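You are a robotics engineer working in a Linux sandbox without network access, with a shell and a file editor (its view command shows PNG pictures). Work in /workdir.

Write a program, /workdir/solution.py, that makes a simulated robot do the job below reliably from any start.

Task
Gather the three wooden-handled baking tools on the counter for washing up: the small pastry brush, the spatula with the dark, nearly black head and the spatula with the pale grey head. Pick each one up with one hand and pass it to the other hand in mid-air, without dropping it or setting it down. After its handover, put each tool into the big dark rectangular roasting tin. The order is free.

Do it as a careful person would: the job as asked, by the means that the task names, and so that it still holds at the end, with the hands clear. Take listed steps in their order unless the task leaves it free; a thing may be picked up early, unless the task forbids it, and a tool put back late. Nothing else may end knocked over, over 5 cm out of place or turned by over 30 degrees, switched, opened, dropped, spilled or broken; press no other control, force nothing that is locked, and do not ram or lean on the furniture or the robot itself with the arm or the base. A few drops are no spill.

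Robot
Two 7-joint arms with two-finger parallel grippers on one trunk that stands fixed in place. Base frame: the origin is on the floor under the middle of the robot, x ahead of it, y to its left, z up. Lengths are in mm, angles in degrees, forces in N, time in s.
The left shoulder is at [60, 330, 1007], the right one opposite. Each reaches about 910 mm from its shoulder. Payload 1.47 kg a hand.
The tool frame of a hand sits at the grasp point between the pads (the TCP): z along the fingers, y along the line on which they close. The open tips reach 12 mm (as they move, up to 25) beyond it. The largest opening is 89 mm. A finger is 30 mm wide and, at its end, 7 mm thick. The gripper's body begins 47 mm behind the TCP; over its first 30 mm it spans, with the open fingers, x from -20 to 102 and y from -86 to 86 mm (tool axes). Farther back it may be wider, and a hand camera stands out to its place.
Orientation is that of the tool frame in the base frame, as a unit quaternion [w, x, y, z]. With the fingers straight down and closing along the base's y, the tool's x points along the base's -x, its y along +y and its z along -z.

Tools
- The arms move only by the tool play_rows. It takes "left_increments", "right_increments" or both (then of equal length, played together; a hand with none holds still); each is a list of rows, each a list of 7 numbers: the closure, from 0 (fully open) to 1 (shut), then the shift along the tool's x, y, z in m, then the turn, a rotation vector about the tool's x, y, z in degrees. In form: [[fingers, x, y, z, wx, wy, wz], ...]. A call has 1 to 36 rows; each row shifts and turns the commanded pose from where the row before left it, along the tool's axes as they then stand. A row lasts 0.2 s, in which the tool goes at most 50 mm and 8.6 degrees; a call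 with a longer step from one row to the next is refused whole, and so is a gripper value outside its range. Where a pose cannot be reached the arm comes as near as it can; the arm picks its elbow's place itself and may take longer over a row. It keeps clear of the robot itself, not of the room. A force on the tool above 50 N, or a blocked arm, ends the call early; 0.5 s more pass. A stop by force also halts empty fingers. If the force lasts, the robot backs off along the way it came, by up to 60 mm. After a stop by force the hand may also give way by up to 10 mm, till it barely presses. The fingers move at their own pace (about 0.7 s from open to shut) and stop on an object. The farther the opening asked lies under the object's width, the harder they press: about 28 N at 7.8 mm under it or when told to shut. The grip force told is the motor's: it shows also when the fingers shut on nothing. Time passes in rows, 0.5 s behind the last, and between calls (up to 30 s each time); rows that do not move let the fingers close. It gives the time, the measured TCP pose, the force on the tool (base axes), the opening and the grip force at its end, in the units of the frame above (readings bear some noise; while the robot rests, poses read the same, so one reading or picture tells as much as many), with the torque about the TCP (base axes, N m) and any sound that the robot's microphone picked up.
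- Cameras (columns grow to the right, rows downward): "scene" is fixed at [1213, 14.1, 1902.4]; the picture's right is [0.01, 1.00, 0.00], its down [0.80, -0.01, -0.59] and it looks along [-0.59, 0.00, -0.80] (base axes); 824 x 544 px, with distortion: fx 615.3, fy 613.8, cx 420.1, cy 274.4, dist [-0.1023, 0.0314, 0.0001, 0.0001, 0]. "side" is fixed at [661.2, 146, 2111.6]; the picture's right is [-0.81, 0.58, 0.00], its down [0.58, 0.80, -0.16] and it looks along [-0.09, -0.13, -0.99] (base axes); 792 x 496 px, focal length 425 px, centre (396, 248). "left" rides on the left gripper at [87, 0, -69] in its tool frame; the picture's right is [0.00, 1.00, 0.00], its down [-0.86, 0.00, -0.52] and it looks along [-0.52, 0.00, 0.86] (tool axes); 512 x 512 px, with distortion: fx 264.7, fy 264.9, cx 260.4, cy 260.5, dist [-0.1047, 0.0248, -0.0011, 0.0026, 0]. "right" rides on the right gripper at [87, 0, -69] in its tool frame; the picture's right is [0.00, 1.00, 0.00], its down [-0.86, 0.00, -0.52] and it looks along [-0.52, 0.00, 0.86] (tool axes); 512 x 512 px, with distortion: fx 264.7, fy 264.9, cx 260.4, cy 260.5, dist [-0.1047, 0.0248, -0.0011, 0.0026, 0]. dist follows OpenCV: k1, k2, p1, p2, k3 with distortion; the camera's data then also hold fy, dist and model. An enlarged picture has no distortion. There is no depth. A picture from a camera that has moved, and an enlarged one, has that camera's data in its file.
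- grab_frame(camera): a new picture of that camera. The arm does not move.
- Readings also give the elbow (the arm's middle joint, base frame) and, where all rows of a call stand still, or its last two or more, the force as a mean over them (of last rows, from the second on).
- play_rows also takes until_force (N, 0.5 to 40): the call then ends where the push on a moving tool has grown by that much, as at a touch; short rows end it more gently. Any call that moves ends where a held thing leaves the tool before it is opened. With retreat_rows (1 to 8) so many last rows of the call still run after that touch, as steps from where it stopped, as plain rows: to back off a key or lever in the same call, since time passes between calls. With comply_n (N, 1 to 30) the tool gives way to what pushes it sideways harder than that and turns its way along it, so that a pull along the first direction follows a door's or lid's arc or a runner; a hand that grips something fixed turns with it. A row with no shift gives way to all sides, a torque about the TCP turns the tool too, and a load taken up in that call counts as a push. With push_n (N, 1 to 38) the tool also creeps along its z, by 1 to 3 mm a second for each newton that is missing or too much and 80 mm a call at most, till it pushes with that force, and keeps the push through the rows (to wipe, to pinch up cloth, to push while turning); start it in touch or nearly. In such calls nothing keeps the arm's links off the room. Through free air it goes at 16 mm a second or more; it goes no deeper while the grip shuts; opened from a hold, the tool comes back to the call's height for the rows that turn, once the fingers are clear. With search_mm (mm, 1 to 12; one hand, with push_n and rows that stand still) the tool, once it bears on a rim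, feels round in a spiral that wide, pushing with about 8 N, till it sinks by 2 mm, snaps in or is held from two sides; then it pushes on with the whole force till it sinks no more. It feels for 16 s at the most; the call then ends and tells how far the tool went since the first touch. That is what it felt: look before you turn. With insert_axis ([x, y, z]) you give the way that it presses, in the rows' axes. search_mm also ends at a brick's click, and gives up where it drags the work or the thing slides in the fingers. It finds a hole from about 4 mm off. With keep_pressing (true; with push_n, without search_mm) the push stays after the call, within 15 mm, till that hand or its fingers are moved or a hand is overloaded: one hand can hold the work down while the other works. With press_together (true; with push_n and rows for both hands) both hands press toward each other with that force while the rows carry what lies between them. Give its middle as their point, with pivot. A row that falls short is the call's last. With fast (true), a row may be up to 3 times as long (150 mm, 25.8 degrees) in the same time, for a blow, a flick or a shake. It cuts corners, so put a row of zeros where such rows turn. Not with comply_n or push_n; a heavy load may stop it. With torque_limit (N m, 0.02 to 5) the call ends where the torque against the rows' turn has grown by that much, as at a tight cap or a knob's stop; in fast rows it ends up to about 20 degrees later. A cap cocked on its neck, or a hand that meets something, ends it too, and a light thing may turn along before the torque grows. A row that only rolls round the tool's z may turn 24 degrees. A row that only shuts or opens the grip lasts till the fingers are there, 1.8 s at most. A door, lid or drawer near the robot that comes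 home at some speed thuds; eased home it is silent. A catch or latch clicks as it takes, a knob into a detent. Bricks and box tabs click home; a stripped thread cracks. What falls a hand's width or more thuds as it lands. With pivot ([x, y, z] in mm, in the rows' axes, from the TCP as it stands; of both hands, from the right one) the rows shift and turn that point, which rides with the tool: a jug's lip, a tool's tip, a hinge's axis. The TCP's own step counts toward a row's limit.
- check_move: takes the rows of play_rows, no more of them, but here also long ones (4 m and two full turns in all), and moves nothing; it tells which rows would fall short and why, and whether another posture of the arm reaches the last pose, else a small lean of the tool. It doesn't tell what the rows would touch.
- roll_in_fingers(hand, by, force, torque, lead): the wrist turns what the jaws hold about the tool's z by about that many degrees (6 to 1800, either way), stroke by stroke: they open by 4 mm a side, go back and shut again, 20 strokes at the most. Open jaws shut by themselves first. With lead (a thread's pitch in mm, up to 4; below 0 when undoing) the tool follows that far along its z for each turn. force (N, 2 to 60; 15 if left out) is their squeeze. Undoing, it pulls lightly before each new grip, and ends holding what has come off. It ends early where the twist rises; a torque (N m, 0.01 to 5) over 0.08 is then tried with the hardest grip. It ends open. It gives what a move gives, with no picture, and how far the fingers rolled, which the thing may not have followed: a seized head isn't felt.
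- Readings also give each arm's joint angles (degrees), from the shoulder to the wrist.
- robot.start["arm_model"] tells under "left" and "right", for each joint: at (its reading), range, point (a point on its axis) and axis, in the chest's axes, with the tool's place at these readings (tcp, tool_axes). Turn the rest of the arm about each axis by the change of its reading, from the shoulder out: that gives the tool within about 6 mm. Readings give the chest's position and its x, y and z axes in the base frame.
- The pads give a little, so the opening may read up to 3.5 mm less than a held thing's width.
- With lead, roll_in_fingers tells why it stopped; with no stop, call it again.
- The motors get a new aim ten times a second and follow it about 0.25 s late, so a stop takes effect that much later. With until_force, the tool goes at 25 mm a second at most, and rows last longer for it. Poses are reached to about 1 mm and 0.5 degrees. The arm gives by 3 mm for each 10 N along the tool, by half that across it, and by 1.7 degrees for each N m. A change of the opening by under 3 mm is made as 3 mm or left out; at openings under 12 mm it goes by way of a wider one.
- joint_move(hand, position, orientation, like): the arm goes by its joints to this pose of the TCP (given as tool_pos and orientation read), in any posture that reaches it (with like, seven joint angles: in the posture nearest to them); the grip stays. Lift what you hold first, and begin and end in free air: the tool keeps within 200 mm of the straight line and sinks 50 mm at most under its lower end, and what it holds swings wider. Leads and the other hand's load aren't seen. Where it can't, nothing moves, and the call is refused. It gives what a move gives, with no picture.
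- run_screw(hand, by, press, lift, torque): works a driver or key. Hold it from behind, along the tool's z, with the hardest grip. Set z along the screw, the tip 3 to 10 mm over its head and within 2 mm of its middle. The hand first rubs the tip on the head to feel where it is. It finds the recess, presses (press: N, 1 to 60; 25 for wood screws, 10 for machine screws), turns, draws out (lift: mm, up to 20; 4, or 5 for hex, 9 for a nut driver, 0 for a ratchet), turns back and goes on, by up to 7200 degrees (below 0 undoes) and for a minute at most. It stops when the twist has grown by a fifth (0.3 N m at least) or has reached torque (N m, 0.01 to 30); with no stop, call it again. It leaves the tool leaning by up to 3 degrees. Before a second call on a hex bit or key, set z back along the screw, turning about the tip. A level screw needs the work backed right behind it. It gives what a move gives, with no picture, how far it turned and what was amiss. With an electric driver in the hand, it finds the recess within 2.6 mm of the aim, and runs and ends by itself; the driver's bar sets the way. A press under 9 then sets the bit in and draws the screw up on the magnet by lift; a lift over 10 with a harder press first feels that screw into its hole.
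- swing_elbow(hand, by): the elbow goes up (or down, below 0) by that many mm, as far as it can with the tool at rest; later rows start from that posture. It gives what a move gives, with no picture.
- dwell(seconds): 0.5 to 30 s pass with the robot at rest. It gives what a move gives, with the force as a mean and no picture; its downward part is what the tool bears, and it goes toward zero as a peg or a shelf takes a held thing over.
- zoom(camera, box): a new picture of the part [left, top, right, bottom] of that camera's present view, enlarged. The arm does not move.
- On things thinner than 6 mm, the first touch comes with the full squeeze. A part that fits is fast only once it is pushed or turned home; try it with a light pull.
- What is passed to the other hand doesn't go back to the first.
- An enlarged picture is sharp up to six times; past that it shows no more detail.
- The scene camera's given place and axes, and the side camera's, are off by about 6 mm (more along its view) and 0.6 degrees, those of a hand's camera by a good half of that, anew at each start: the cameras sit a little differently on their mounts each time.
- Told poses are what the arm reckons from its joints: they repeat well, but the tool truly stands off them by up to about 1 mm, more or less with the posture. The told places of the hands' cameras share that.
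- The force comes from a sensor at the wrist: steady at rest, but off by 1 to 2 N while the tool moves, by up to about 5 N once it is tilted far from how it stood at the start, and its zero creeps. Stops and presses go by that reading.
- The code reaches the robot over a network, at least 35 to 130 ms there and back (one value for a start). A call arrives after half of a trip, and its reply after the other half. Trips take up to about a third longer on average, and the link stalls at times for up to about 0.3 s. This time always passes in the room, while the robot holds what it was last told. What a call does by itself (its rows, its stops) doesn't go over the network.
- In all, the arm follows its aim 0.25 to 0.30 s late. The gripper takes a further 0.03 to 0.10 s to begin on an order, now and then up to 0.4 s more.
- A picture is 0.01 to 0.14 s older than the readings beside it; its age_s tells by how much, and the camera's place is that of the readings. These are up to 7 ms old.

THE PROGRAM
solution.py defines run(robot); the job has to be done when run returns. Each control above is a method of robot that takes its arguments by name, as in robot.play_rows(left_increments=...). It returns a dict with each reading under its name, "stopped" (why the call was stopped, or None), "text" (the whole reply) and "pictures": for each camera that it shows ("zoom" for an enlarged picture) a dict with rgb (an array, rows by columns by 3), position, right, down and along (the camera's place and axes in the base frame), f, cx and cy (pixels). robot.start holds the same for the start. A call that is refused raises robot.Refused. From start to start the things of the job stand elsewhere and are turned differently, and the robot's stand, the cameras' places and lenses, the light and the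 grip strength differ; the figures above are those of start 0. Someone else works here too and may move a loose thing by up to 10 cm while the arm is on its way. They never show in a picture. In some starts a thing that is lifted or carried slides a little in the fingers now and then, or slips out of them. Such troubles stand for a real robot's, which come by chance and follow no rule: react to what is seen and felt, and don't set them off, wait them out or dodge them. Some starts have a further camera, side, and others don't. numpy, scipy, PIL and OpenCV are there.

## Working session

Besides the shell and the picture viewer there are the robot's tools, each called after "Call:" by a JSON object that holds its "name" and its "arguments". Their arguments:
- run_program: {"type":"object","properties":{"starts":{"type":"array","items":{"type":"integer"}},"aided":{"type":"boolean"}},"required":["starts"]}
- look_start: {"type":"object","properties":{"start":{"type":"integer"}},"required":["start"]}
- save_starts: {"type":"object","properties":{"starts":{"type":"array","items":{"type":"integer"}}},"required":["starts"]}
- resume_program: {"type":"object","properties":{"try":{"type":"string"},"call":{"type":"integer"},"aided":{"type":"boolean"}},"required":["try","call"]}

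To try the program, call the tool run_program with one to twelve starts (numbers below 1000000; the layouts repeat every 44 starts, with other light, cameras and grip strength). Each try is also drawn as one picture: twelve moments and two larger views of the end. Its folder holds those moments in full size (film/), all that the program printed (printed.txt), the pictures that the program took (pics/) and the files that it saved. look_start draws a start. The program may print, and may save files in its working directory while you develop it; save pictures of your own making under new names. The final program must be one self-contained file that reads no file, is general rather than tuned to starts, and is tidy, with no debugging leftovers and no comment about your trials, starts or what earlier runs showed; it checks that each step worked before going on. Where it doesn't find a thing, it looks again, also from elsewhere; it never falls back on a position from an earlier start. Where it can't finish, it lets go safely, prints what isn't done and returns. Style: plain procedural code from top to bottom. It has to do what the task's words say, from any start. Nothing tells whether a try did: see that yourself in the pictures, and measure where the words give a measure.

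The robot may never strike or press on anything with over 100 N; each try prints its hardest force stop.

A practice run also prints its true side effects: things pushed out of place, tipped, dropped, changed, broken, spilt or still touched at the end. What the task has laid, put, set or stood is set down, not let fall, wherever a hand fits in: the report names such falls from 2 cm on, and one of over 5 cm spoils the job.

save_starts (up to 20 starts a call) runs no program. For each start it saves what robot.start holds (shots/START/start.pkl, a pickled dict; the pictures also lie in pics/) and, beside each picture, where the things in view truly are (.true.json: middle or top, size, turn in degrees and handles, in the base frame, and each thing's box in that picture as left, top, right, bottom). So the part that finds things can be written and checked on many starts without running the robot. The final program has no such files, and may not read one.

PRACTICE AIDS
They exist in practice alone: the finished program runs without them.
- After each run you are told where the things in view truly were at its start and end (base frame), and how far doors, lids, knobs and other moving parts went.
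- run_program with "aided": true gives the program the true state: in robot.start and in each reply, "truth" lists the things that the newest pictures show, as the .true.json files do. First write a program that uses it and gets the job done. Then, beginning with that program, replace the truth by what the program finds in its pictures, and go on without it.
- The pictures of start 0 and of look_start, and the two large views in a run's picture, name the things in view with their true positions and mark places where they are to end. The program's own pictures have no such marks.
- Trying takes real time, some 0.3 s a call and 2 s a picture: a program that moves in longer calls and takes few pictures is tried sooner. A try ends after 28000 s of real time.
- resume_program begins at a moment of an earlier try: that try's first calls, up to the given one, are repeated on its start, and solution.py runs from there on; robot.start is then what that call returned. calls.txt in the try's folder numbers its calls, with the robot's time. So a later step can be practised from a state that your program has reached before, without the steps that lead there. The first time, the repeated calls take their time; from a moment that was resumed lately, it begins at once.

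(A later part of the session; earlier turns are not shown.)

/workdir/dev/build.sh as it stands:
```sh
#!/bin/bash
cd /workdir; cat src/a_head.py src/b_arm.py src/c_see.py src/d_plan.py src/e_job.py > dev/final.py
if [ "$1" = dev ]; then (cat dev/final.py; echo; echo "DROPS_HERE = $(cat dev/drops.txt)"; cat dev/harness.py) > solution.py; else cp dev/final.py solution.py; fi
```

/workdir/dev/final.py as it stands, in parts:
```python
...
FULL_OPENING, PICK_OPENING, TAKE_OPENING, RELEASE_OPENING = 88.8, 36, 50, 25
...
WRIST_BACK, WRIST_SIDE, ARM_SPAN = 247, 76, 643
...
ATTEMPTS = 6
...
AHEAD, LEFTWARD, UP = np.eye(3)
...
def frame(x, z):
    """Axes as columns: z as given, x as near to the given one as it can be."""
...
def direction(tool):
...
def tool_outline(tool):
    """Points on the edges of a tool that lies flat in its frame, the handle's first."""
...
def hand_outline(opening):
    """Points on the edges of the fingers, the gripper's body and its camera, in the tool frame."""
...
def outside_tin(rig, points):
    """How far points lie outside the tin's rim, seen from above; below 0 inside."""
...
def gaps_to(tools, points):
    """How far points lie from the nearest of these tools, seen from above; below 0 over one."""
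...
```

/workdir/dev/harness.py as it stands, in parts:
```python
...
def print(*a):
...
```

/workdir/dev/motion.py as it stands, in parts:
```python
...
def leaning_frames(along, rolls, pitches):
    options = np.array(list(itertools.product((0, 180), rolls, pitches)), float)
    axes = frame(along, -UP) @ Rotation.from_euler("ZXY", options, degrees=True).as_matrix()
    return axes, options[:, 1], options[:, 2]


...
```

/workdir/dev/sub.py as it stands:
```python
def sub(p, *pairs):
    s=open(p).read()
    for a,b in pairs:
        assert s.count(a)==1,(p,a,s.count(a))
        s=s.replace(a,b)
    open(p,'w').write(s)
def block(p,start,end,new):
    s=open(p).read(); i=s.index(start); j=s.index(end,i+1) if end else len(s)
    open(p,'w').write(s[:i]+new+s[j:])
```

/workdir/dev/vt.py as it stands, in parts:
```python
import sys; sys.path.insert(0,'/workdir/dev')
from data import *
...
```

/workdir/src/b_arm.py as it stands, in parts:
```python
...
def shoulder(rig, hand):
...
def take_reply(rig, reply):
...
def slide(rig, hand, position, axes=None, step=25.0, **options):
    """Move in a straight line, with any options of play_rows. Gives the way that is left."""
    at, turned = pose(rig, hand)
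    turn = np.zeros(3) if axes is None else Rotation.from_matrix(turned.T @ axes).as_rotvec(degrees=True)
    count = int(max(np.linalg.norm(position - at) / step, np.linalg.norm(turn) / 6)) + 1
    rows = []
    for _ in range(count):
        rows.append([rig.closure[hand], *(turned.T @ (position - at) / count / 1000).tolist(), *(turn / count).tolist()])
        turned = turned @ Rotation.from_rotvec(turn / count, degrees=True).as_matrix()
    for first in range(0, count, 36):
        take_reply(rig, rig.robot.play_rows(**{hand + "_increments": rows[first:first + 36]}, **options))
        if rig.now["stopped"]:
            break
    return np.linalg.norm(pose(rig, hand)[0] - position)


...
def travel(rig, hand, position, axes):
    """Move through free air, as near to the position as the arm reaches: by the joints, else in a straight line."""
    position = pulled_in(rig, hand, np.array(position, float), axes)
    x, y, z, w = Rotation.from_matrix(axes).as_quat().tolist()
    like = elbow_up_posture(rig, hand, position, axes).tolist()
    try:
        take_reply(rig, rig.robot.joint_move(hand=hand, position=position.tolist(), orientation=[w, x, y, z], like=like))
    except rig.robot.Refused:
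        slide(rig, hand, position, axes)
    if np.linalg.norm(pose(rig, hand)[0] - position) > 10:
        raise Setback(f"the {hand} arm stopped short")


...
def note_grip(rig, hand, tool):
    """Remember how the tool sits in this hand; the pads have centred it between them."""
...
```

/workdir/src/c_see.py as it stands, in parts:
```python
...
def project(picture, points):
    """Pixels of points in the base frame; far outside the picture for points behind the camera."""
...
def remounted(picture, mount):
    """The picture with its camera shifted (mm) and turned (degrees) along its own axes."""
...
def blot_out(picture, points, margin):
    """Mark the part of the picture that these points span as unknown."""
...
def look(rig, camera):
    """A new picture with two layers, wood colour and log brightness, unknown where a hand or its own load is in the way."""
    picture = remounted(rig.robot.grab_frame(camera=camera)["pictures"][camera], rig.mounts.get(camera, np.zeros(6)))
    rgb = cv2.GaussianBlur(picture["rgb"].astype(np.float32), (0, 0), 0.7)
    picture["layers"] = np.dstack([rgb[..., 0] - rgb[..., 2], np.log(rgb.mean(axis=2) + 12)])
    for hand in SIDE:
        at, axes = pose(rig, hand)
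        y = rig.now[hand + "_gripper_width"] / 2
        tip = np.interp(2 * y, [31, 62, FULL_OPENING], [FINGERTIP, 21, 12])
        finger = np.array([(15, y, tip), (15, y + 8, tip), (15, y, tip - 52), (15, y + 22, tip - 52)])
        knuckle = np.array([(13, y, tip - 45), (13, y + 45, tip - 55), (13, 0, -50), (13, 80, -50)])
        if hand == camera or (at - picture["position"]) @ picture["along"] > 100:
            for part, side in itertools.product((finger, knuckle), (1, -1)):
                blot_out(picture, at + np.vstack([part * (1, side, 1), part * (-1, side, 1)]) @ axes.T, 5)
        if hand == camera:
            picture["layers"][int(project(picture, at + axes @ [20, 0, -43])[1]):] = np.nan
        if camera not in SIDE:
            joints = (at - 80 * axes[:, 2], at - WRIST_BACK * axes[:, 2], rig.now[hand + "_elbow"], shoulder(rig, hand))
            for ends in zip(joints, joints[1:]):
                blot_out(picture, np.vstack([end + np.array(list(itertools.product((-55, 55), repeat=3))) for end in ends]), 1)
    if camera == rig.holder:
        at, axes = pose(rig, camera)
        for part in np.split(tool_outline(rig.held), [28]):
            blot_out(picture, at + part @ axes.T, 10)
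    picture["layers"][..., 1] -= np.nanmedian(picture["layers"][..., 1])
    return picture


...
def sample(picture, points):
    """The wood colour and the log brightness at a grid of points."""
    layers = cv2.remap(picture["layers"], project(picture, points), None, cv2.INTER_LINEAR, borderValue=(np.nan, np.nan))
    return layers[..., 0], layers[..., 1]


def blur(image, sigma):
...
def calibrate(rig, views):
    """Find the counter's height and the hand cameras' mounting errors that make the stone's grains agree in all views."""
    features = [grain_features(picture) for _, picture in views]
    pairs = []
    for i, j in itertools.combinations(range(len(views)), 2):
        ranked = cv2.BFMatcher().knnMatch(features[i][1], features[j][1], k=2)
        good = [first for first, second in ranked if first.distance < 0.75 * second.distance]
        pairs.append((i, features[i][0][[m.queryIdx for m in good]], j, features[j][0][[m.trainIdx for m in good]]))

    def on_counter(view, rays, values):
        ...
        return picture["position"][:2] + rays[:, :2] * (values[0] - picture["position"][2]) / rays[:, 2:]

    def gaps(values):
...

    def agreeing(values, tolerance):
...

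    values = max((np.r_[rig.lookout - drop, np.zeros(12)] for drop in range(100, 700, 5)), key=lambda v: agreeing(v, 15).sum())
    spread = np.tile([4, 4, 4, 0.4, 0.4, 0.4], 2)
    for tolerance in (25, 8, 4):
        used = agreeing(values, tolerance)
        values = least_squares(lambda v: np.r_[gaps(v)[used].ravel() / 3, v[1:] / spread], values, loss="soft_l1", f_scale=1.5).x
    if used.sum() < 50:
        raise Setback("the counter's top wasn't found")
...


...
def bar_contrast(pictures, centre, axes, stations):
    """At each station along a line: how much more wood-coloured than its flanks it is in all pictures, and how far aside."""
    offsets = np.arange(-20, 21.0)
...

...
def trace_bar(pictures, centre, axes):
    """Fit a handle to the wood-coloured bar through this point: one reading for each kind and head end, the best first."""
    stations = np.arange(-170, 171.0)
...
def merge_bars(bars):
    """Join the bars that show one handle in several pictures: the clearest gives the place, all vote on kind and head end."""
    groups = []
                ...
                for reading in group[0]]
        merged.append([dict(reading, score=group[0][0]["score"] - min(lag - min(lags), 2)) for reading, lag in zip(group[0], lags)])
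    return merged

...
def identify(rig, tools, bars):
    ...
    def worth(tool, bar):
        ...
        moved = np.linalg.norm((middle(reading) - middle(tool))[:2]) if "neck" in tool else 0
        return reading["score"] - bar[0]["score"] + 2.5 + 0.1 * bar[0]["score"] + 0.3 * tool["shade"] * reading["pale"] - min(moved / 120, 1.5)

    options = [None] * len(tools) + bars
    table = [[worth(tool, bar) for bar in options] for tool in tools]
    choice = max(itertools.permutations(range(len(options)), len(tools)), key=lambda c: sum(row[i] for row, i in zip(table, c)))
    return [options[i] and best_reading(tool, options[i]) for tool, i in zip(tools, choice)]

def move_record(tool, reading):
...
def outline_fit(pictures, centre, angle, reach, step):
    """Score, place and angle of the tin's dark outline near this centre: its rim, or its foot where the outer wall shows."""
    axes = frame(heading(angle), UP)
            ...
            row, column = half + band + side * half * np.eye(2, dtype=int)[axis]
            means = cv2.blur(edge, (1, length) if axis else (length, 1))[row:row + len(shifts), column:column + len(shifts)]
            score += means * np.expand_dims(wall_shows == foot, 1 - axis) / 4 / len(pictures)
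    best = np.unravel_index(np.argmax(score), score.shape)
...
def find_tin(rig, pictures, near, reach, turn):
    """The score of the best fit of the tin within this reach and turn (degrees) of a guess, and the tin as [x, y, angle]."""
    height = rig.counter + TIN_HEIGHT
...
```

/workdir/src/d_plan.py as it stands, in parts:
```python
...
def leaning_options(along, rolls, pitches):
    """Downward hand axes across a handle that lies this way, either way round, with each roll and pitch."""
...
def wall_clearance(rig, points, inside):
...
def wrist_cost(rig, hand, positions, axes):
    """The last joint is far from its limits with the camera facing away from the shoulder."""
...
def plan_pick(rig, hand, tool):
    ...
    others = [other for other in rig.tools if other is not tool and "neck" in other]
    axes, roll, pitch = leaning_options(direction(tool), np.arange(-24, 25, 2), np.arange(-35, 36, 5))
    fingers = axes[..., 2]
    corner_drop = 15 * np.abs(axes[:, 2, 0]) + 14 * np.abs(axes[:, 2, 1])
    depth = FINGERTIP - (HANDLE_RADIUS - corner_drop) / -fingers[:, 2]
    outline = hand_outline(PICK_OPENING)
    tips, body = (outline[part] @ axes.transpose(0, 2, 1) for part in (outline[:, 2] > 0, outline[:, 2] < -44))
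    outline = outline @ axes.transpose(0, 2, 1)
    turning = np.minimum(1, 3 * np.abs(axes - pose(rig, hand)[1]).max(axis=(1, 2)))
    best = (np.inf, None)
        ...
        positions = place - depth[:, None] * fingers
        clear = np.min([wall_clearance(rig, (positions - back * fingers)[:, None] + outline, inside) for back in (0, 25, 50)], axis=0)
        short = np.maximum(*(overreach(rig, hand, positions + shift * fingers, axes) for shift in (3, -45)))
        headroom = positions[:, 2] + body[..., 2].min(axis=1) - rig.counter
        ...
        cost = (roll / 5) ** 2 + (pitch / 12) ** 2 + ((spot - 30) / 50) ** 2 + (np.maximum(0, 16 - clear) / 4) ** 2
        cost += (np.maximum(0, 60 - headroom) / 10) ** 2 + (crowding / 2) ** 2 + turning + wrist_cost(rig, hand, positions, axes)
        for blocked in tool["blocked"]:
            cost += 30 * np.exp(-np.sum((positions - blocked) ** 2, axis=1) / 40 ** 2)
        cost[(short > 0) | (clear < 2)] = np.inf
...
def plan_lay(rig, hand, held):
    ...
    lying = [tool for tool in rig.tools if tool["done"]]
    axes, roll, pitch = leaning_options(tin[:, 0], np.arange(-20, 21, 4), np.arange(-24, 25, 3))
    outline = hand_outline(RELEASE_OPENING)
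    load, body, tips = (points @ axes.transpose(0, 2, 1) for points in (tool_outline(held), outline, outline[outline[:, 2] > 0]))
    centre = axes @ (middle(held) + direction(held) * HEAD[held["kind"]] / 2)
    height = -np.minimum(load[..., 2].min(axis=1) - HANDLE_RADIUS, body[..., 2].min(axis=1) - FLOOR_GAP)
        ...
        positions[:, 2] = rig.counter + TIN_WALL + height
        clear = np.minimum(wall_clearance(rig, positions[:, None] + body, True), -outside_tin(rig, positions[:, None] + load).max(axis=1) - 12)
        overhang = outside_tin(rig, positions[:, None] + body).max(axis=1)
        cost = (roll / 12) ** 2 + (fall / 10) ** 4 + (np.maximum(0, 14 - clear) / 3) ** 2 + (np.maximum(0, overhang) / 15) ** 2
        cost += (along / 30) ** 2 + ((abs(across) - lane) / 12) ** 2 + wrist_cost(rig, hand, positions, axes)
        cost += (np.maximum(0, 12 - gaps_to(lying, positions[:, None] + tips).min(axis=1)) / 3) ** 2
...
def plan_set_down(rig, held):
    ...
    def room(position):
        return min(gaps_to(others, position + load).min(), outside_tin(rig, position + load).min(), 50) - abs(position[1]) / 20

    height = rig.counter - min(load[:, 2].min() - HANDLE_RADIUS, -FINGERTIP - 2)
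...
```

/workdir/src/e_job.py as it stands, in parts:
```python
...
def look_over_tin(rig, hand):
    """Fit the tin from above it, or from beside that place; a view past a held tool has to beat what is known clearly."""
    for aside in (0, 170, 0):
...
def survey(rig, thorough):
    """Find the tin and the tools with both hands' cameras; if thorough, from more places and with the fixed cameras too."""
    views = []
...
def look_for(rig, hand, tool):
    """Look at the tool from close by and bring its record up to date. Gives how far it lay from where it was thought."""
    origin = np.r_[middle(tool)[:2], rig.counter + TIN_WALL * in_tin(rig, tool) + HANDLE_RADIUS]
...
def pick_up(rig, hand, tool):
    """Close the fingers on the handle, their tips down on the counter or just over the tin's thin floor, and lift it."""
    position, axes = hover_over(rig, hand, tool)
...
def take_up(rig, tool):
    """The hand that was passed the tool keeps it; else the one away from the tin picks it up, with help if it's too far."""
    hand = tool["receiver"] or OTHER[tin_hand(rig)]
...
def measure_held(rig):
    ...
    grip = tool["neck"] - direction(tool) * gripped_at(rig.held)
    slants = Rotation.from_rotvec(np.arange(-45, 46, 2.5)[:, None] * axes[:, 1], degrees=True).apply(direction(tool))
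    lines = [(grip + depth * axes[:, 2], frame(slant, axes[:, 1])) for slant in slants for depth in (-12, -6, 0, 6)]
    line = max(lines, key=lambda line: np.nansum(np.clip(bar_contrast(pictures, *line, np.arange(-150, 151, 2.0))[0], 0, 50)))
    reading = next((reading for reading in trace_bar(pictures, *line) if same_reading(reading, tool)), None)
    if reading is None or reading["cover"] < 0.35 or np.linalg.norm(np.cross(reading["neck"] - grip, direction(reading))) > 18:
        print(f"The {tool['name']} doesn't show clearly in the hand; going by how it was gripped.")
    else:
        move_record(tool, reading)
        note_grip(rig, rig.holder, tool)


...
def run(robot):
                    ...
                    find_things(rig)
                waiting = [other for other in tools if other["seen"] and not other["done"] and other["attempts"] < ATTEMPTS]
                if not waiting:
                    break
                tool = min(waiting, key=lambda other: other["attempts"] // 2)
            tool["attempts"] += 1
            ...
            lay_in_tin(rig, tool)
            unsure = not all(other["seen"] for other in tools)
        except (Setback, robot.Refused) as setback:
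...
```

```bash
cd /workdir; cat > /tmp/e.py <<'E'
import sys; sys.path.insert(0,'/workdir/dev')
from sub import *
sub('src/b_arm.py',
 ('''    rows = []
    for _ in range(count):
        rows.append([rig.closure[hand], *(turned.T @ (position - at) / count / 1000).tolist(), *(turn / count).tolist()])
''','''    rows = []
    for _ in range(count):
        shift = turned.T @ (position - at) / count / 1000
        rows.append([rig.closure[hand], *shift.tolist(), *(turn / count).tolist()])
'''),
 ('''        take_reply(rig, rig.robot.joint_move(hand=hand, position=position.tolist(), orientation=[w, x, y, z], like=like))
''','''        reply = rig.robot.joint_move(hand=hand, position=position.tolist(), orientation=[w, x, y, z], like=like)
        take_reply(rig, reply)
'''))
sub('src/c_see.py',
 ('"""A new picture with two layers, wood colour and log brightness, unknown where a hand or its own load is in the way."""\n    picture = remounted(rig.robot.grab_frame(camera=camera)["pictures"][camera], rig.mounts.get(camera, np.zeros(6)))',
  '"""A new picture with two layers, wood colour and log brightness, unknown where the robot is in the way."""\n    picture = remounted(rig.robot.grab_frame(camera=camera)["pictures"][camera], rig.mounts.get(camera, np.zeros(6)))'),
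 ('''            joints = (at - 80 * axes[:, 2], at - WRIST_BACK * axes[:, 2], rig.now[hand + "_elbow"], shoulder(rig, hand))
            for ends in zip(joints, joints[1:]):
                blot_out(picture, np.vstack([end + np.array(list(itertools.product((-55, 55), repeat=3))) for end in ends]), 1)
''','''            joints = (at - 80 * axes[:, 2], at - WRIST_BACK * axes[:, 2], rig.now[hand + "_elbow"], shoulder(rig, hand))
            cube = np.array(list(itertools.product((-55, 55), repeat=3)))
            for one, other in zip(joints, joints[1:]):
                blot_out(picture, np.vstack([one + cube, other + cube]), 1)
'''),
 ('''    layers = cv2.remap(picture["layers"], project(picture, points), None, cv2.INTER_LINEAR, borderValue=(np.nan, np.nan))
''','''    pixels = project(picture, points)
    layers = cv2.remap(picture["layers"], pixels, None, cv2.INTER_LINEAR, borderValue=(np.nan, np.nan))
'''),
 ('"""Find the counter\'s height and the hand cameras\' mounting errors that make the stone\'s grains agree in all views."""',
  '"""Find the counter\'s height and the hand cameras\' mounting errors that make its grains agree in all views."""'),
 ('''    values = max((np.r_[rig.lookout - drop, np.zeros(12)] for drop in range(100, 700, 5)), key=lambda v: agreeing(v, 15).sum())
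    spread = np.tile([4, 4, 4, 0.4, 0.4, 0.4], 2)
    for tolerance in (25, 8, 4):
        used = agreeing(values, tolerance)
        values = least_squares(lambda v: np.r_[gaps(v)[used].ravel() / 3, v[1:] / spread], values, loss="soft_l1", f_scale=1.5).x
''','''    def misfit(values, used):
        return np.r_[gaps(values)[used].ravel() / 3, values[1:] / np.tile([4, 4, 4, 0.4, 0.4, 0.4], 2)]

    guesses = (np.r_[rig.lookout - drop, np.zeros(12)] for drop in range(100, 700, 5))
    values = max(guesses, key=lambda guess: agreeing(guess, 15).sum())
    for tolerance in (25, 8, 4):
        used = agreeing(values, tolerance)
        values = least_squares(misfit, values, args=(used,), loss="soft_l1", f_scale=1.5).x
'''),
 ('"""At each station along a line: how much more wood-coloured than its flanks it is in all pictures, and how far aside."""',
  '"""At each station along a line: by how much a wooden bar stands out in all pictures, and how far aside."""'),
 ('"""Fit a handle to the wood-coloured bar through this point: one reading for each kind and head end, the best first."""',
  '"""Fit a handle to the wooden bar through this point: one reading for each kind and head end, the best first."""'),
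 ('"""Join the bars that show one handle in several pictures: the clearest gives the place, all vote on kind and head end."""',
  '"""Join the bars that show one handle: the clearest gives the place, all vote on kind and head end."""'),
 ('''        merged.append([dict(reading, score=group[0][0]["score"] - min(lag - min(lags), 2)) for reading, lag in zip(group[0], lags)])
''','''        scores = group[0][0]["score"] - np.minimum(np.array(lags) - min(lags), 2)
        merged.append([dict(reading, score=score) for reading, score in zip(group[0], scores)])
'''),
 ('''        return reading["score"] - bar[0]["score"] + 2.5 + 0.1 * bar[0]["score"] + 0.3 * tool["shade"] * reading["pale"] - min(moved / 120, 1.5)
''','''        likeness = reading["score"] - 0.9 * bar[0]["score"] + 0.3 * tool["shade"] * reading["pale"]
        return 2.5 + likeness - min(moved / 120, 1.5)
'''),
 ('''    choice = max(itertools.permutations(range(len(options)), len(tools)), key=lambda c: sum(row[i] for row, i in zip(table, c)))
''','''    choices = itertools.permutations(range(len(options)), len(tools))
    choice = max(choices, key=lambda choice: sum(row[i] for row, i in zip(table, choice)))
'''),
 ('"""Score, place and angle of the tin\'s dark outline near this centre: its rim, or its foot where the outer wall shows."""',
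  '"""Score, place and angle of the tin\'s dark outline: its rim, or its foot where the outer wall shows."""'),
 ('''            means = cv2.blur(edge, (1, length) if axis else (length, 1))[row:row + len(shifts), column:column + len(shifts)]
''','''            means = cv2.blur(edge, (1, length) if axis else (length, 1))[row:, column:][:len(shifts), :len(shifts)]
'''),
 ('"""The score of the best fit of the tin within this reach and turn (degrees) of a guess, and the tin as [x, y, angle]."""',
  '"""The score of the best fit within this reach and turn (degrees) of a guess, and the tin as [x, y, angle]."""'))
sub('src/d_plan.py',
 ('''    axes, roll, pitch = leaning_options(direction(tool), np.arange(-24, 25, 2), np.arange(-35, 36, 5))
''','''    axes, roll, pitch = leaning_options(direction(tool), np.arange(-24, 25, 2), np.arange(-35, 36, 5))
'''),
 ('''    outline = hand_outline(PICK_OPENING)
    tips, body = (outline[part] @ axes.transpose(0, 2, 1) for part in (outline[:, 2] > 0, outline[:, 2] < -44))
    outline = outline @ axes.transpose(0, 2, 1)
''','''    shape = hand_outline(PICK_OPENING)
    outline = shape @ axes.transpose(0, 2, 1)
    tips, body = outline[:, shape[:, 2] > 0], outline[:, shape[:, 2] < -44]
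'''),
 ('''        clear = np.min([wall_clearance(rig, (positions - back * fingers)[:, None] + outline, inside) for back in (0, 25, 50)], axis=0)
''','''        way_down = [(positions - back * fingers)[:, None] + outline for back in (0, 25, 50)]
        clear = wall_clearance(rig, np.hstack(way_down), inside)
'''),
 ('''        cost += (np.maximum(0, 60 - headroom) / 10) ** 2 + (crowding / 2) ** 2 + turning + wrist_cost(rig, hand, positions, axes)
''','''        cost += (np.maximum(0, 60 - headroom) / 10) ** 2 + (crowding / 2) ** 2
        cost += turning + wrist_cost(rig, hand, positions, axes)
'''),
 ('''    axes, roll, pitch = leaning_options(tin[:, 0], np.arange(-20, 21, 4), np.arange(-24, 25, 3))
    outline = hand_outline(RELEASE_OPENING)
    load, body, tips = (points @ axes.transpose(0, 2, 1) for points in (tool_outline(held), outline, outline[outline[:, 2] > 0]))
''','''    axes, roll, _ = leaning_options(tin[:, 0], np.arange(-20, 21, 4), np.arange(-24, 25, 3))
    shape = hand_outline(RELEASE_OPENING)
    load, body = tool_outline(held) @ axes.transpose(0, 2, 1), shape @ axes.transpose(0, 2, 1)
    tips = body[:, shape[:, 2] > 0]
'''),
 ('''        clear = np.minimum(wall_clearance(rig, positions[:, None] + body, True), -outside_tin(rig, positions[:, None] + load).max(axis=1) - 12)
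        overhang = outside_tin(rig, positions[:, None] + body).max(axis=1)
        cost = (roll / 12) ** 2 + (fall / 10) ** 4 + (np.maximum(0, 14 - clear) / 3) ** 2 + (np.maximum(0, overhang) / 15) ** 2
''','''        load_clear = -outside_tin(rig, positions[:, None] + load).max(axis=1) - 12
        clear = np.minimum(wall_clearance(rig, positions[:, None] + body, True), load_clear)
        overhang = np.maximum(0, outside_tin(rig, positions[:, None] + body).max(axis=1))
        cost = (roll / 12) ** 2 + (fall / 10) ** 4 + (np.maximum(0, 14 - clear) / 3) ** 2 + (overhang / 15) ** 2
'''),
 ('''        return min(gaps_to(others, position + load).min(), outside_tin(rig, position + load).min(), 50) - abs(position[1]) / 20
''','''        gap = min(gaps_to(others, position + load).min(), outside_tin(rig, position + load).min())
        return min(gap, 50) - abs(position[1]) / 20
'''))
sub('src/e_job.py',
 ('"""Fit the tin from above it, or from beside that place; a view past a held tool has to beat what is known clearly."""',
  '"""Fit the tin from above, or from beside that place; a view past a held tool must clearly beat what is known."""'),
 ('"""Find the tin and the tools with both hands\' cameras; if thorough, from more places and with the fixed cameras too."""',
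  '"""Find the tin and the tools with the hands\' cameras; if thorough, from more places and with the fixed ones too."""'),
 ('"""Look at the tool from close by and bring its record up to date. Gives how far it lay from where it was thought."""',
  '"""Look at the tool from close by and bring its record up to date. Gives how far that record was off."""'),
 ('"""Close the fingers on the handle, their tips down on the counter or just over the tin\'s thin floor, and lift it."""',
  '"""Pinch the handle, the fingertips down on the counter or just over the tin\'s thin floor, and lift it."""'),
 ('"""The hand that was passed the tool keeps it; else the one away from the tin picks it up, with help if it\'s too far."""',
  '"""The hand that was passed the tool picks it up, else the one away from the tin; if need be, the other helps."""'),
 ('''    slants = Rotation.from_rotvec(np.arange(-45, 46, 2.5)[:, None] * axes[:, 1], degrees=True).apply(direction(tool))
''','''    slants = Rotation.from_rotvec(np.arange(-45, 46, 2.5)[:, None] * axes[:, 1], degrees=True).apply(direction(tool))
    stations = np.arange(-150, 151, 2.0)
'''),
 ('np.nansum(np.clip(bar_contrast(pictures, *line, np.arange(-150, 151, 2.0))[0], 0, 50)))','np.nansum(np.clip(bar_contrast(pictures, *line, stations)[0], 0, 50)))'),
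 ('''    if reading is None or reading["cover"] < 0.35 or np.linalg.norm(np.cross(reading["neck"] - grip, direction(reading))) > 18:
        print(f"The {tool['name']} doesn't show clearly in the hand; going by how it was gripped.")
    else:
        move_record(tool, reading)
        note_grip(rig, rig.holder, tool)
''','''    if reading and reading["cover"] > 0.35 and np.linalg.norm(np.cross(reading["neck"] - grip, direction(reading))) < 18:
        move_record(tool, reading)
        note_grip(rig, rig.holder, tool)
    else:
        print(f"The {tool['name']} doesn't show clearly in the hand; going by how it was gripped.")
'''),
 ('''                waiting = [other for other in tools if other["seen"] and not other["done"] and other["attempts"] < ATTEMPTS]
''','''                waiting = [each for each in tools if each["seen"] and not each["done"] and each["attempts"] < ATTEMPTS]
'''),
 ('key=lambda other: other["attempts"] // 2)','key=lambda each: each["attempts"] // 2)'),
 ('unsure = not all(other["seen"] for other in tools)','unsure = not all(each["seen"] for each in tools)'))
E
python /tmp/e.py; dev/build.sh; awk 'length>120{print FILENAME":"FNR": "length": "$0}' src/*.py
```

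```text
src/d_plan.py:6: 122:     return frame(along, -UP) @ Rotation.from_euler("ZXY", options, degrees=True).as_matrix(), options[:, 1], options[:, 2]
src/e_job.py:207: 121:     if reading and reading["cover"] > 0.35 and np.linalg.norm(np.cross(reading["neck"] - grip, direction(reading))) < 18:
```

```bash
cd /workdir; cat > /tmp/e.py <<'E'
import sys; sys.path.insert(0,'/workdir/dev')
from sub import *
sub('src/d_plan.py',('''    return frame(along, -UP) @ Rotation.from_euler("ZXY", options, degrees=True).as_matrix(), options[:, 1], options[:, 2]
''','''    axes = frame(along, -UP) @ Rotation.from_euler("ZXY", options, degrees=True).as_matrix()
    return axes, options[:, 1], options[:, 2]
'''))
sub('src/e_job.py',('''    if reading and reading["cover"] > 0.35 and np.linalg.norm(np.cross(reading["neck"] - grip, direction(reading))) < 18:
''','''    off_grip = np.linalg.norm(np.cross(reading["neck"] - grip, direction(reading))) if reading else np.inf
    if off_grip < 18 and reading["cover"] > 0.35:
'''))
E
python /tmp/e.py; dev/build.sh; cat > dev/regress.py <<'E'
import pickle, glob, numpy as np, sys, copy, warnings
from types import SimpleNamespace
warnings.simplefilter('ignore')
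def load(p):
    g={}; exec(open(p).read().split('\nDROPS_HERE')[0], g); return g
A,B=load(sys.argv[1]+'/solution.py'),load('/workdir/dev/final.py')
start=pickle.load(open('/workdir/shots/0/start.pkl','rb'))
def rig_of(d): return SimpleNamespace(now=d['now'],robot=SimpleNamespace(start=start,grab_frame=lambda camera:{'pictures':{camera:d['pic']}}),**copy.deepcopy(d['state']))
D=[pickle.load(open(f,'rb')) for f in sorted(glob.glob(sys.argv[1]+'/data/*'))]
out=[]
for G in (A,B):
    o=[]
    views=[(d['camera'],G['look'](rig_of(d),d['camera'])) for d in D[:6]]
    rig=rig_of(D[0]); G['calibrate'](rig,views); o+= [rig.counter,rig.mounts['left']]
    pics=[G['remounted'](p,rig.mounts[h]) for h,p in views]
    s,rig.tin=G['find_tin'](rig,pics,np.r_[G['WORKSPACE'],0],560,90); o+=[s,rig.tin]
    bars=G['merge_bars']([b for p in pics for b in G['find_bars'](p,np.r_[G['WORKSPACE'],rig.counter+7],G['WORKSPACE_HALF'])])
    for r in G['identify'](rig,rig.tools,bars): o+=[r['neck'],r['score']]
    for d in D[6:40]:
        rig=rig_of(d)
        if d['tag']=='lookfor':
            for t in rig.tools:
                p=G['plan_pick'](rig,d['camera'],t); o+=list(p) if p else [0]
        if d['tag']=='lowerintotin':
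            o+=list(G['plan_lay'](rig,'right',rig.held)); o+=list(G['plan_set_down'](rig,rig.held)); o.append(np.isfinite(G['look'](rig,'scene')['layers']).sum())
    out.append(o)
print(len(out[0]),len(out[1]),max(np.abs(np.array(a)-b).max() for a,b in zip(*out)))
E
python dev/regress.py runs/014_start74; python dev/regress.py runs/014_start68; awk 'length>120' solution.py
```

```text
42 42 0.0
39 39 0.0
```

```bash
cd /workdir; dev/build.sh; cmp solution.py dev/final.py && grep -c 'DROPS\|pickle\|truth' solution.py; md5sum solution.py
```

```text
0
f0c8420bba3cf02c7cb8c7c8823c6705  solution.py
```

Call:
{"name": "run_program", "arguments": {"starts": [32,33,34,35,36,37,38,39,40,41,42,43]}}

```text
start 32: the program ran to its end; ended at 278 s after 172 calls; force stops 0; side effects: none; picture: runs/016_start32/film.png
truly, at the start (base frame, mm): pastry brush middle [754.0, 125.0, 923.0], turned 79.0 degrees; turkey roaster middle [579.0, -225.0, 955.0], turned -156.0 degrees; spatula middle [447.0, 117.0, 922.0], turned 110.0 degrees; spatula middle [693.0, 397.0, 922.0], turned -171.0 degrees
truly, at the end (base frame, mm): pastry brush middle [598.0, -217.0, 927.0], turned -156.0 degrees; turkey roaster middle [579.0, -225.0, 955.0], turned -156.0 degrees; spatula middle [558.0, -182.0, 926.0], turned -156.0 degrees; spatula middle [599.0, -272.0, 926.0], turned -156.0 degrees; paper towel roll middle [635.0, -598.0, 1077.0], turned 180.0 degrees; sugar jar middle [479.0, 630.0, 962.0], turned 180.0 degrees
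truly, parts that move: tortilla press lid turns from 0 (shut) to 100 (open) degrees: 100 at the start, 100 to 100 on the way, 100 at the end; nut cracker lever turns from -60 (shut) to 0 (open) degrees: -60 at the start, -60 to -60 on the way, -60 at the end; salad spinner crank turns from 0 (shut) to 360 (open) degrees: -0 at the start, -0 to -0 on the way, -0 at the end; salad spinner lid turns from 0 (shut) to 100 (open) degrees: -0 at the start, -0 to -0 on the way, -0 at the end; spinner basket turns from 0 (shut) to 360 (open) degrees: -0 at the start, -0 to -0 on the way, -0 at the end
The dark spatula was passed to the right hand and lies in the tin.
The pale spatula was passed to the right hand and lies in the tin.
The pastry brush was passed to the right hand and lies in the tin.

start 33: the program ran to its end; ended at 272 s after 158 calls; force stops 0; side effects: none; picture: runs/016_start33/film.png
truly, at the start (base frame, mm): pastry brush middle [827.0, 154.0, 923.0], turned 3.0 degrees; turkey roaster middle [711.0, -260.0, 955.0], turned 180.0 degrees; spatula middle [549.0, 62.0, 922.0], turned -64.0 degrees; spatula middle [649.0, 305.0, 922.0], turned 5.0 degrees
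truly, at the end (base frame, mm): pastry brush middle [704.0, -258.0, 927.0], turned -1.0 degrees; turkey roaster middle [711.0, -260.0, 955.0], turned 180.0 degrees; spatula middle [710.0, -318.0, 926.0], turned -1.0 degrees; spatula middle [710.0, -207.0, 926.0], turned -1.0 degrees; paper towel roll middle [685.0, -598.0, 1077.0], turned 180.0 degrees; sugar jar middle [529.0, 630.0, 962.0], turned 180.0 degrees
truly, parts that move: tortilla press lid turns from 0 (shut) to 100 (open) degrees: 100 at the start, 100 to 100 on the way, 100 at the end; salad spinner crank turns from 0 (shut) to 360 (open) degrees: -0 at the start, -0 to -0 on the way, -0 at the end; salad spinner lid turns from 0 (shut) to 100 (open) degrees: -0 at the start, -0 to -0 on the way, -0 at the end; spinner basket turns from 0 (shut) to 360 (open) degrees: -0 at the start, -0 to -0 on the way, -0 at the end
The dark spatula was passed to the right hand and lies in the tin.
The pale spatula was passed to the right hand and lies in the tin.
The pastry brush was passed to the right hand and lies in the tin.

start 34: the program ran to its end; ended at 262 s after 158 calls; force stops 0; side effects: none; picture: runs/016_start34/film.png
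truly, at the start (base frame, mm): pastry brush middle [709.0, -14.0, 923.0], turned -60.0 degrees; turkey roaster middle [638.0, -298.0, 955.0], turned 11.0 degrees; spatula middle [496.0, 168.0, 922.0], turned 78.0 degrees; spatula middle [678.0, 383.0, 922.0], turned -49.0 degrees
truly, at the end (base frame, mm): pastry brush middle [605.0, -316.0, 929.0], turned 12.0 degrees; turkey roaster middle [638.0, -298.0, 955.0], turned 11.0 degrees; spatula middle [627.0, -252.0, 926.0], turned -169.0 degrees; spatula middle [648.0, -345.0, 926.0], turned 11.0 degrees; paper towel roll middle [685.0, -548.0, 1077.0], turned 180.0 degrees
truly, parts that move: tortilla press lid turns from 0 (shut) to 100 (open) degrees: 100 at the start, 100 to 100 on the way, 100 at the end; nut cracker lever turns from -60 (shut) to 0 (open) degrees: -60 at the start, -60 to -60 on the way, -60 at the end; salad spinner crank turns from 0 (shut) to 360 (open) degrees: -0 at the start, -0 to -0 on the way, -0 at the end; salad spinner lid turns from 0 (shut) to 100 (open) degrees: -0 at the start, -0 to -0 on the way, -0 at the end; spinner basket turns from 0 (shut) to 360 (open) degrees: -0 at the start, -0 to -0 on the way, -0 at the end
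The dark spatula was passed to the right hand and lies in the tin.
The pale spatula was passed to the right hand and lies in the tin.
The pastry brush was passed to the right hand and lies in the tin.

start 35: the program ran to its end; ended at 271 s after 168 calls; force stops 0; side effects: none; picture: runs/016_start35/film.png
truly, at the start (base frame, mm): pastry brush middle [468.0, -107.0, 923.0], turned -5.0 degrees; turkey roaster middle [532.0, -362.0, 955.0], turned 100.0 degrees; spatula middle [466.0, 228.0, 922.0], turned 111.0 degrees; spatula middle [729.0, 186.0, 922.0], turned -44.0 degrees
truly, at the end (base frame, mm): pastry brush middle [526.0, -352.0, 927.0], turned -80.0 degrees; turkey roaster middle [532.0, -362.0, 955.0], turned 100.0 degrees; spatula middle [470.0, -367.0, 926.0], turned 100.0 degrees; spatula middle [581.0, -350.0, 926.0], turned -81.0 degrees; sugar jar middle [528.0, 580.0, 962.0], turned 180.0 degrees; paper towel roll middle [685.0, -648.0, 1077.0], turned -180.0 degrees
truly, parts that move: tortilla press lid turns from 0 (shut) to 100 (open) degrees: 100 at the start, 100 to 100 on the way, 100 at the end; salad spinner crank turns from 0 (shut) to 360 (open) degrees: -0 at the start, -0 to -0 on the way, -0 at the end; salad spinner lid turns from 0 (shut) to 100 (open) degrees: -0 at the start, -0 to -0 on the way, -0 at the end; spinner basket turns from 0 (shut) to 360 (open) degrees: -0 at the start, -0 to -0 on the way, -0 at the end; nut cracker lever turns from -60 (shut) to 0 (open) degrees: -60 at the start, -60 to -60 on the way, -60 at the end
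The dark spatula was passed to the right hand and lies in the tin.
The pale spatula was passed to the right hand and lies in the tin.
The pastry brush was passed to the right hand and lies in the tin.

start 36: the program ran to its end; ended at 268 s after 161 calls; force stops 0; side effects: none; picture: runs/016_start36/film.png
truly, at the start (base frame, mm): pastry brush middle [578.0, -84.0, 923.0], turned 0.0 degrees; turkey roaster middle [583.0, -282.0, 955.0], turned -2.0 degrees; spatula middle [566.0, 60.0, 922.0], turned -8.0 degrees; spatula middle [664.0, 269.0, 922.0], turned -147.0 degrees
truly, at the end (base frame, mm): pastry brush middle [608.0, -281.0, 927.0], turned -3.0 degrees; turkey roaster middle [583.0, -282.0, 955.0], turned -2.0 degrees; spatula middle [581.0, -340.0, 926.0], turned -3.0 degrees; spatula middle [583.0, -236.0, 926.0], turned 177.0 degrees; sugar jar middle [578.0, 630.0, 962.0], turned 180.0 degrees
truly, parts that move: tortilla press lid turns from 0 (shut) to 100 (open) degrees: 100 at the start, 100 to 100 on the way, 100 at the end; salad spinner crank turns from 0 (shut) to 360 (open) degrees: -0 at the start, -0 to -0 on the way, -0 at the end; salad spinner lid turns from 0 (shut) to 100 (open) degrees: -0 at the start, -0 to -0 on the way, -0 at the end; spinner basket turns from 0 (shut) to 360 (open) degrees: -0 at the start, -0 to -0 on the way, -0 at the end
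The dark spatula was passed to the right hand and lies in the tin.
The pale spatula was passed to the right hand and lies in the tin.
The pastry brush was passed to the right hand and lies in the tin.

start 37: the program ran to its end; ended at 252 s after 158 calls; force stops 0; side effects: none; picture: runs/016_start37/film.png
truly, at the start (base frame, mm): pastry brush middle [420.0, 7.0, 923.0], turned 113.0 degrees; turkey roaster middle [500.0, -283.0, 955.0], turned 1.0 degrees; spatula middle [577.0, 6.0, 922.0], turned -116.0 degrees; spatula middle [556.0, 355.0, 922.0], turned 166.0 degrees
truly, at the end (base frame, mm): pastry brush middle [472.0, -288.0, 927.0], turned 180.0 degrees; turkey roaster middle [500.0, -283.0, 955.0], turned 1.0 degrees; spatula middle [501.0, -330.0, 926.0], turned 0.0 degrees; spatula middle [499.0, -234.0, 926.0], turned -180.0 degrees; paper towel roll middle [635.0, -548.0, 1077.0], turned -180.0 degrees; sugar jar middle [478.0, 680.0, 962.0], turned 180.0 degrees; paper towel stand middle [635.0, -548.0, 1072.0], turned -180.0 degrees
truly, parts that move: tortilla press lid turns from 0 (shut) to 100 (open) degrees: 100 at the start, 100 to 100 on the way, 100 at the end; salad spinner crank turns from 0 (shut) to 360 (open) degrees: -0 at the start, -0 to -0 on the way, -0 at the end; salad spinner lid turns from 0 (shut) to 100 (open) degrees: -0 at the start, -0 to -0 on the way, -0 at the end; spinner basket turns from 0 (shut) to 360 (open) degrees: -0 at the start, -0 to -0 on the way, -0 at the end
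The dark spatula was passed to the right hand and lies in the tin.
The pale spatula was passed to the right hand and lies in the tin.
The pastry brush was passed to the right hand and lies in the tin.

start 38: the program ran to its end; ended at 271 s after 158 calls; force stops 0; side effects: none; picture: runs/016_start38/film.png
truly, at the start (base frame, mm): pastry brush middle [476.0, 88.0, 923.0], turned 117.0 degrees; turkey roaster middle [650.0, -286.0, 955.0], turned 180.0 degrees; spatula middle [788.0, 228.0, 922.0], turned 180.0 degrees; spatula middle [560.0, 366.0, 922.0], turned 155.0 degrees
truly, at the end (base frame, mm): pastry brush middle [680.0, -284.0, 927.0], turned 180.0 degrees; turkey roaster middle [650.0, -286.0, 955.0], turned 180.0 degrees; spatula middle [648.0, -334.0, 926.0], turned -180.0 degrees; spatula middle [647.0, -239.0, 926.0], turned 180.0 degrees; paper towel roll middle [685.0, -548.0, 1077.0], turned 180.0 degrees
truly, parts that move: tortilla press lid turns from 0 (shut) to 100 (open) degrees: 100 at the start, 100 to 100 on the way, 100 at the end; salad spinner crank turns from 0 (shut) to 360 (open) degrees: -0 at the start, -0 to -0 on the way, -0 at the end; salad spinner lid turns from 0 (shut) to 100 (open) degrees: -0 at the start, -0 to -0 on the way, -0 at the end; spinner basket turns from 0 (shut) to 360 (open) degrees: -0 at the start, -0 to -0 on the way, -0 at the end; nut cracker lever turns from -60 (shut) to 0 (open) degrees: -60 at the start, -60 to -60 on the way, -60 at the end
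The dark spatula was passed to the right hand and lies in the tin.
The pale spatula was passed to the right hand and lies in the tin.
The pastry brush was passed to the right hand and lies in the tin.

start 39: the program ran to its end; ended at 270 s after 164 calls; force stops 0; side effects: none; picture: runs/016_start39/film.png
truly, at the start (base frame, mm): pastry brush middle [606.0, -92.0, 923.0], turned -5.0 degrees; turkey roaster middle [649.0, -335.0, 955.0], turned -83.0 degrees; spatula middle [733.0, 33.0, 922.0], turned -156.0 degrees; spatula middle [581.0, 382.0, 922.0], turned 67.0 degrees
truly, at the end (base frame, mm): pastry brush middle [648.0, -327.0, 927.0], turned -83.0 degrees; turkey roaster middle [649.0, -335.0, 955.0], turned -83.0 degrees; spatula middle [582.0, -340.0, 926.0], turned 96.0 degrees; spatula middle [697.0, -328.0, 926.0], turned -82.0 degrees; sugar jar middle [529.0, 580.0, 962.0], turned 180.0 degrees; paper towel roll middle [685.0, -648.0, 1077.0], turned 180.0 degrees
truly, parts that move: tortilla press lid turns from 0 (shut) to 100 (open) degrees: 100 at the start, 100 to 100 on the way, 100 at the end; salad spinner crank turns from 0 (shut) to 360 (open) degrees: -0 at the start, -0 to -0 on the way, -0 at the end; salad spinner lid turns from 0 (shut) to 100 (open) degrees: -0 at the start, -0 to -0 on the way, -0 at the end; spinner basket turns from 0 (shut) to 360 (open) degrees: -0 at the start, -0 to -0 on the way, -0 at the end
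The dark spatula was passed to the right hand and lies in the tin.
The pale spatula was passed to the right hand and lies in the tin.
The pastry brush was passed to the right hand and lies in the tin.

start 40: the program ran to its end; ended at 265 s after 158 calls; force stops 0; side effects: none; picture: runs/016_start40/film.png
truly, at the start (base frame, mm): pastry brush middle [472.0, -145.0, 923.0], turned -5.0 degrees; turkey roaster middle [520.0, -349.0, 955.0], turned 3.0 degrees; spatula middle [510.0, 110.0, 922.0], turned -90.0 degrees; spatula middle [472.0, 305.0, 922.0], turned -6.0 degrees
truly, at the end (base frame, mm): pastry brush middle [514.0, -352.0, 927.0], turned 3.0 degrees; turkey roaster middle [520.0, -349.0, 955.0], turned 3.0 degrees; spatula middle [517.0, -297.0, 926.0], turned 4.0 degrees; spatula middle [524.0, -405.0, 926.0], turned 2.0 degrees; paper towel roll middle [685.0, -598.0, 1077.0], turned 180.0 degrees; sugar jar middle [529.0, 630.0, 962.0], turned 180.0 degrees
truly, parts that move: tortilla press lid turns from 0 (shut) to 100 (open) degrees: 100 at the start, 100 to 100 on the way, 100 at the end; salad spinner lid turns from 0 (shut) to 100 (open) degrees: -0 at the start, -0 to -0 on the way, -0 at the end; spinner basket turns from 0 (shut) to 360 (open) degrees: -0 at the start, -0 to -0 on the way, -0 at the end
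The dark spatula was passed to the right hand and lies in the tin.
The pale spatula was passed to the right hand and lies in the tin.
The pastry brush was passed to the right hand and lies in the tin.

start 41: the program ran to its end; ended at 263 s after 164 calls; force stops 0; side effects: none; picture: runs/016_start41/film.png
truly, at the start (base frame, mm): pastry brush middle [731.0, -147.0, 923.0], turned -172.0 degrees; turkey roaster middle [700.0, -324.0, 955.0], turned -180.0 degrees; spatula middle [552.0, 210.0, 922.0], turned -39.0 degrees; spatula middle [790.0, 296.0, 922.0], turned -126.0 degrees; paper towel roll middle [735.0, -598.0, 1077.0], turned -180.0 degrees
truly, at the end (base frame, mm): pastry brush middle [673.0, -319.0, 927.0], turned 179.0 degrees; turkey roaster middle [700.0, -324.0, 955.0], turned -180.0 degrees; spatula middle [702.0, -283.0, 926.0], turned 0.0 degrees; spatula middle [684.0, -371.0, 926.0], turned -180.0 degrees; sugar jar middle [578.0, 630.0, 962.0], turned 180.0 degrees
truly, parts that move: tortilla press lid turns from 0 (shut) to 100 (open) degrees: 100 at the start, 100 to 100 on the way, 100 at the end; nut cracker lever turns from -60 (shut) to 0 (open) degrees: -60 at the start, -60 to -60 on the way, -60 at the end; spinner basket turns from 0 (shut) to 360 (open) degrees: -0 at the start, -0 to -0 on the way, -0 at the end; salad spinner crank turns from 0 (shut) to 360 (open) degrees: -0 at the start, -0 to -0 on the way, -0 at the end
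The dark spatula was passed to the right hand and lies in the tin.
The pale spatula was passed to the right hand and lies in the tin.
The pastry brush was passed to the right hand and lies in the tin.

start 42: the program ran to its end; ended at 275 s after 160 calls; force stops 0; side effects: none; picture: runs/016_start42/film.png
truly, at the start (base frame, mm): pastry brush middle [782.0, -127.0, 923.0], turned -22.0 degrees; turkey roaster middle [531.0, -382.0, 955.0], turned 2.0 degrees; spatula middle [570.0, 155.0, 922.0], turned -64.0 degrees; spatula middle [730.0, 389.0, 922.0], turned -1.0 degrees
truly, at the end (base frame, mm): pastry brush middle [525.0, -384.0, 927.0], turned 1.0 degrees; turkey roaster middle [531.0, -382.0, 955.0], turned 2.0 degrees; spatula middle [529.0, -318.0, 926.0], turned 2.0 degrees; spatula middle [532.0, -440.0, 926.0], turned 1.0 degrees; sugar jar middle [529.0, 580.0, 962.0], turned 180.0 degrees; paper towel roll middle [685.0, -648.0, 1077.0], turned 180.0 degrees
truly, parts that move: nut cracker lever turns from -60 (shut) to 0 (open) degrees: -60 at the start, -60 to -60 on the way, -60 at the end; tortilla press lid turns from 0 (shut) to 100 (open) degrees: 100 at the start, 100 to 100 on the way, 100 at the end; spinner basket turns from 0 (shut) to 360 (open) degrees: -0 at the start, -0 to -0 on the way, -0 at the end
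The dark spatula was passed to the right hand and lies in the tin.
The pale spatula was passed to the right hand and lies in the tin.
The pastry brush was passed to the right hand and lies in the tin.

start 43: the program ran to its end; ended at 275 s after 161 calls; force stops 0; side effects: none; picture: runs/016_start43/film.png
truly, at the start (base frame, mm): pastry brush middle [591.0, 18.0, 923.0], turned 143.0 degrees; turkey roaster middle [686.0, -326.0, 955.0], turned -88.0 degrees; spatula middle [759.0, 177.0, 922.0], turned -94.0 degrees; spatula middle [443.0, 375.0, 922.0], turned -52.0 degrees
truly, at the end (base frame, mm): pastry brush middle [692.0, -322.0, 927.0], turned -88.0 degrees; turkey roaster middle [686.0, -326.0, 955.0], turned -88.0 degrees; spatula middle [748.0, -321.0, 926.0], turned -89.0 degrees; spatula middle [639.0, -326.0, 926.0], turned -88.0 degrees; sugar jar middle [529.0, 580.0, 962.0], turned 180.0 degrees; paper towel roll middle [685.0, -648.0, 1077.0], turned 180.0 degrees
truly, parts that move: tortilla press lid turns from 0 (shut) to 100 (open) degrees: 100 at the start, 100 to 100 on the way, 100 at the end; salad spinner crank turns from 0 (shut) to 360 (open) degrees: -0 at the start, -0 to -0 on the way, -0 at the end; salad spinner lid turns from 0 (shut) to 100 (open) degrees: -0 at the start, -0 to -0 on the way, -0 at the end; spinner basket turns from 0 (shut) to 360 (open) degrees: -0 at the start, -0 to -0 on the way, -0 at the end; nut cracker lever turns from -60 (shut) to 0 (open) degrees: -60 at the start, -60 to -60 on the way, -60 at the end
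The dark spatula was passed to the right hand and lies in the tin.
The pale spatula was passed to the right hand and lies in the tin.
The pastry brush was passed to the right hand and lies in the tin.
```

```bash
cd /workdir; ls runs/016_start32/pics | head -50 | tr '\n' ' '; ls runs/016_start32; python - <<'E'
import cv2,numpy as np,glob
ims=[]
for s in range(32,44):
    im=cv2.imread(f'runs/016_start{s}/film.png')[600:1000,760:1160].copy(); cv2.putText(im,str(s),(5,390),0,1,(0,0,255),2); ims.append(im)
cv2.imwrite('viz/ends.png',np.vstack([np.hstack(ims[i:i+4]) for i in (0,4,8)]))
E
```

```text
000_left.json 000_left.png 000_right.json 000_right.png 000_scene.json 000_scene.png 000_side.json 000_side.png 002_right.json 002_right.png 005_right.json 005_right.png 007_right.json 007_right.png 011_left.json 011_left.png 013_left.json 013_left.png 015_left.json 015_left.png 020_right.json 020_right.png 025_left.json 025_left.png 030_left.json 030_left.png 034_left.json 034_left.png 038_left.json 038_left.png 043_left.json 043_left.png 057_right.json 057_right.png 059_right.json 059_right.png 075_right.json 075_right.png 077_scene.json 077_scene.png 080_scene.json 080_scene.png 083_scene.json 083_scene.png 090_right.json 090_right.png 095_left.json 095_left.png 099_left.json 099_left.png calls.txt
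film
film.png
pics
printed.txt
solution.py
```

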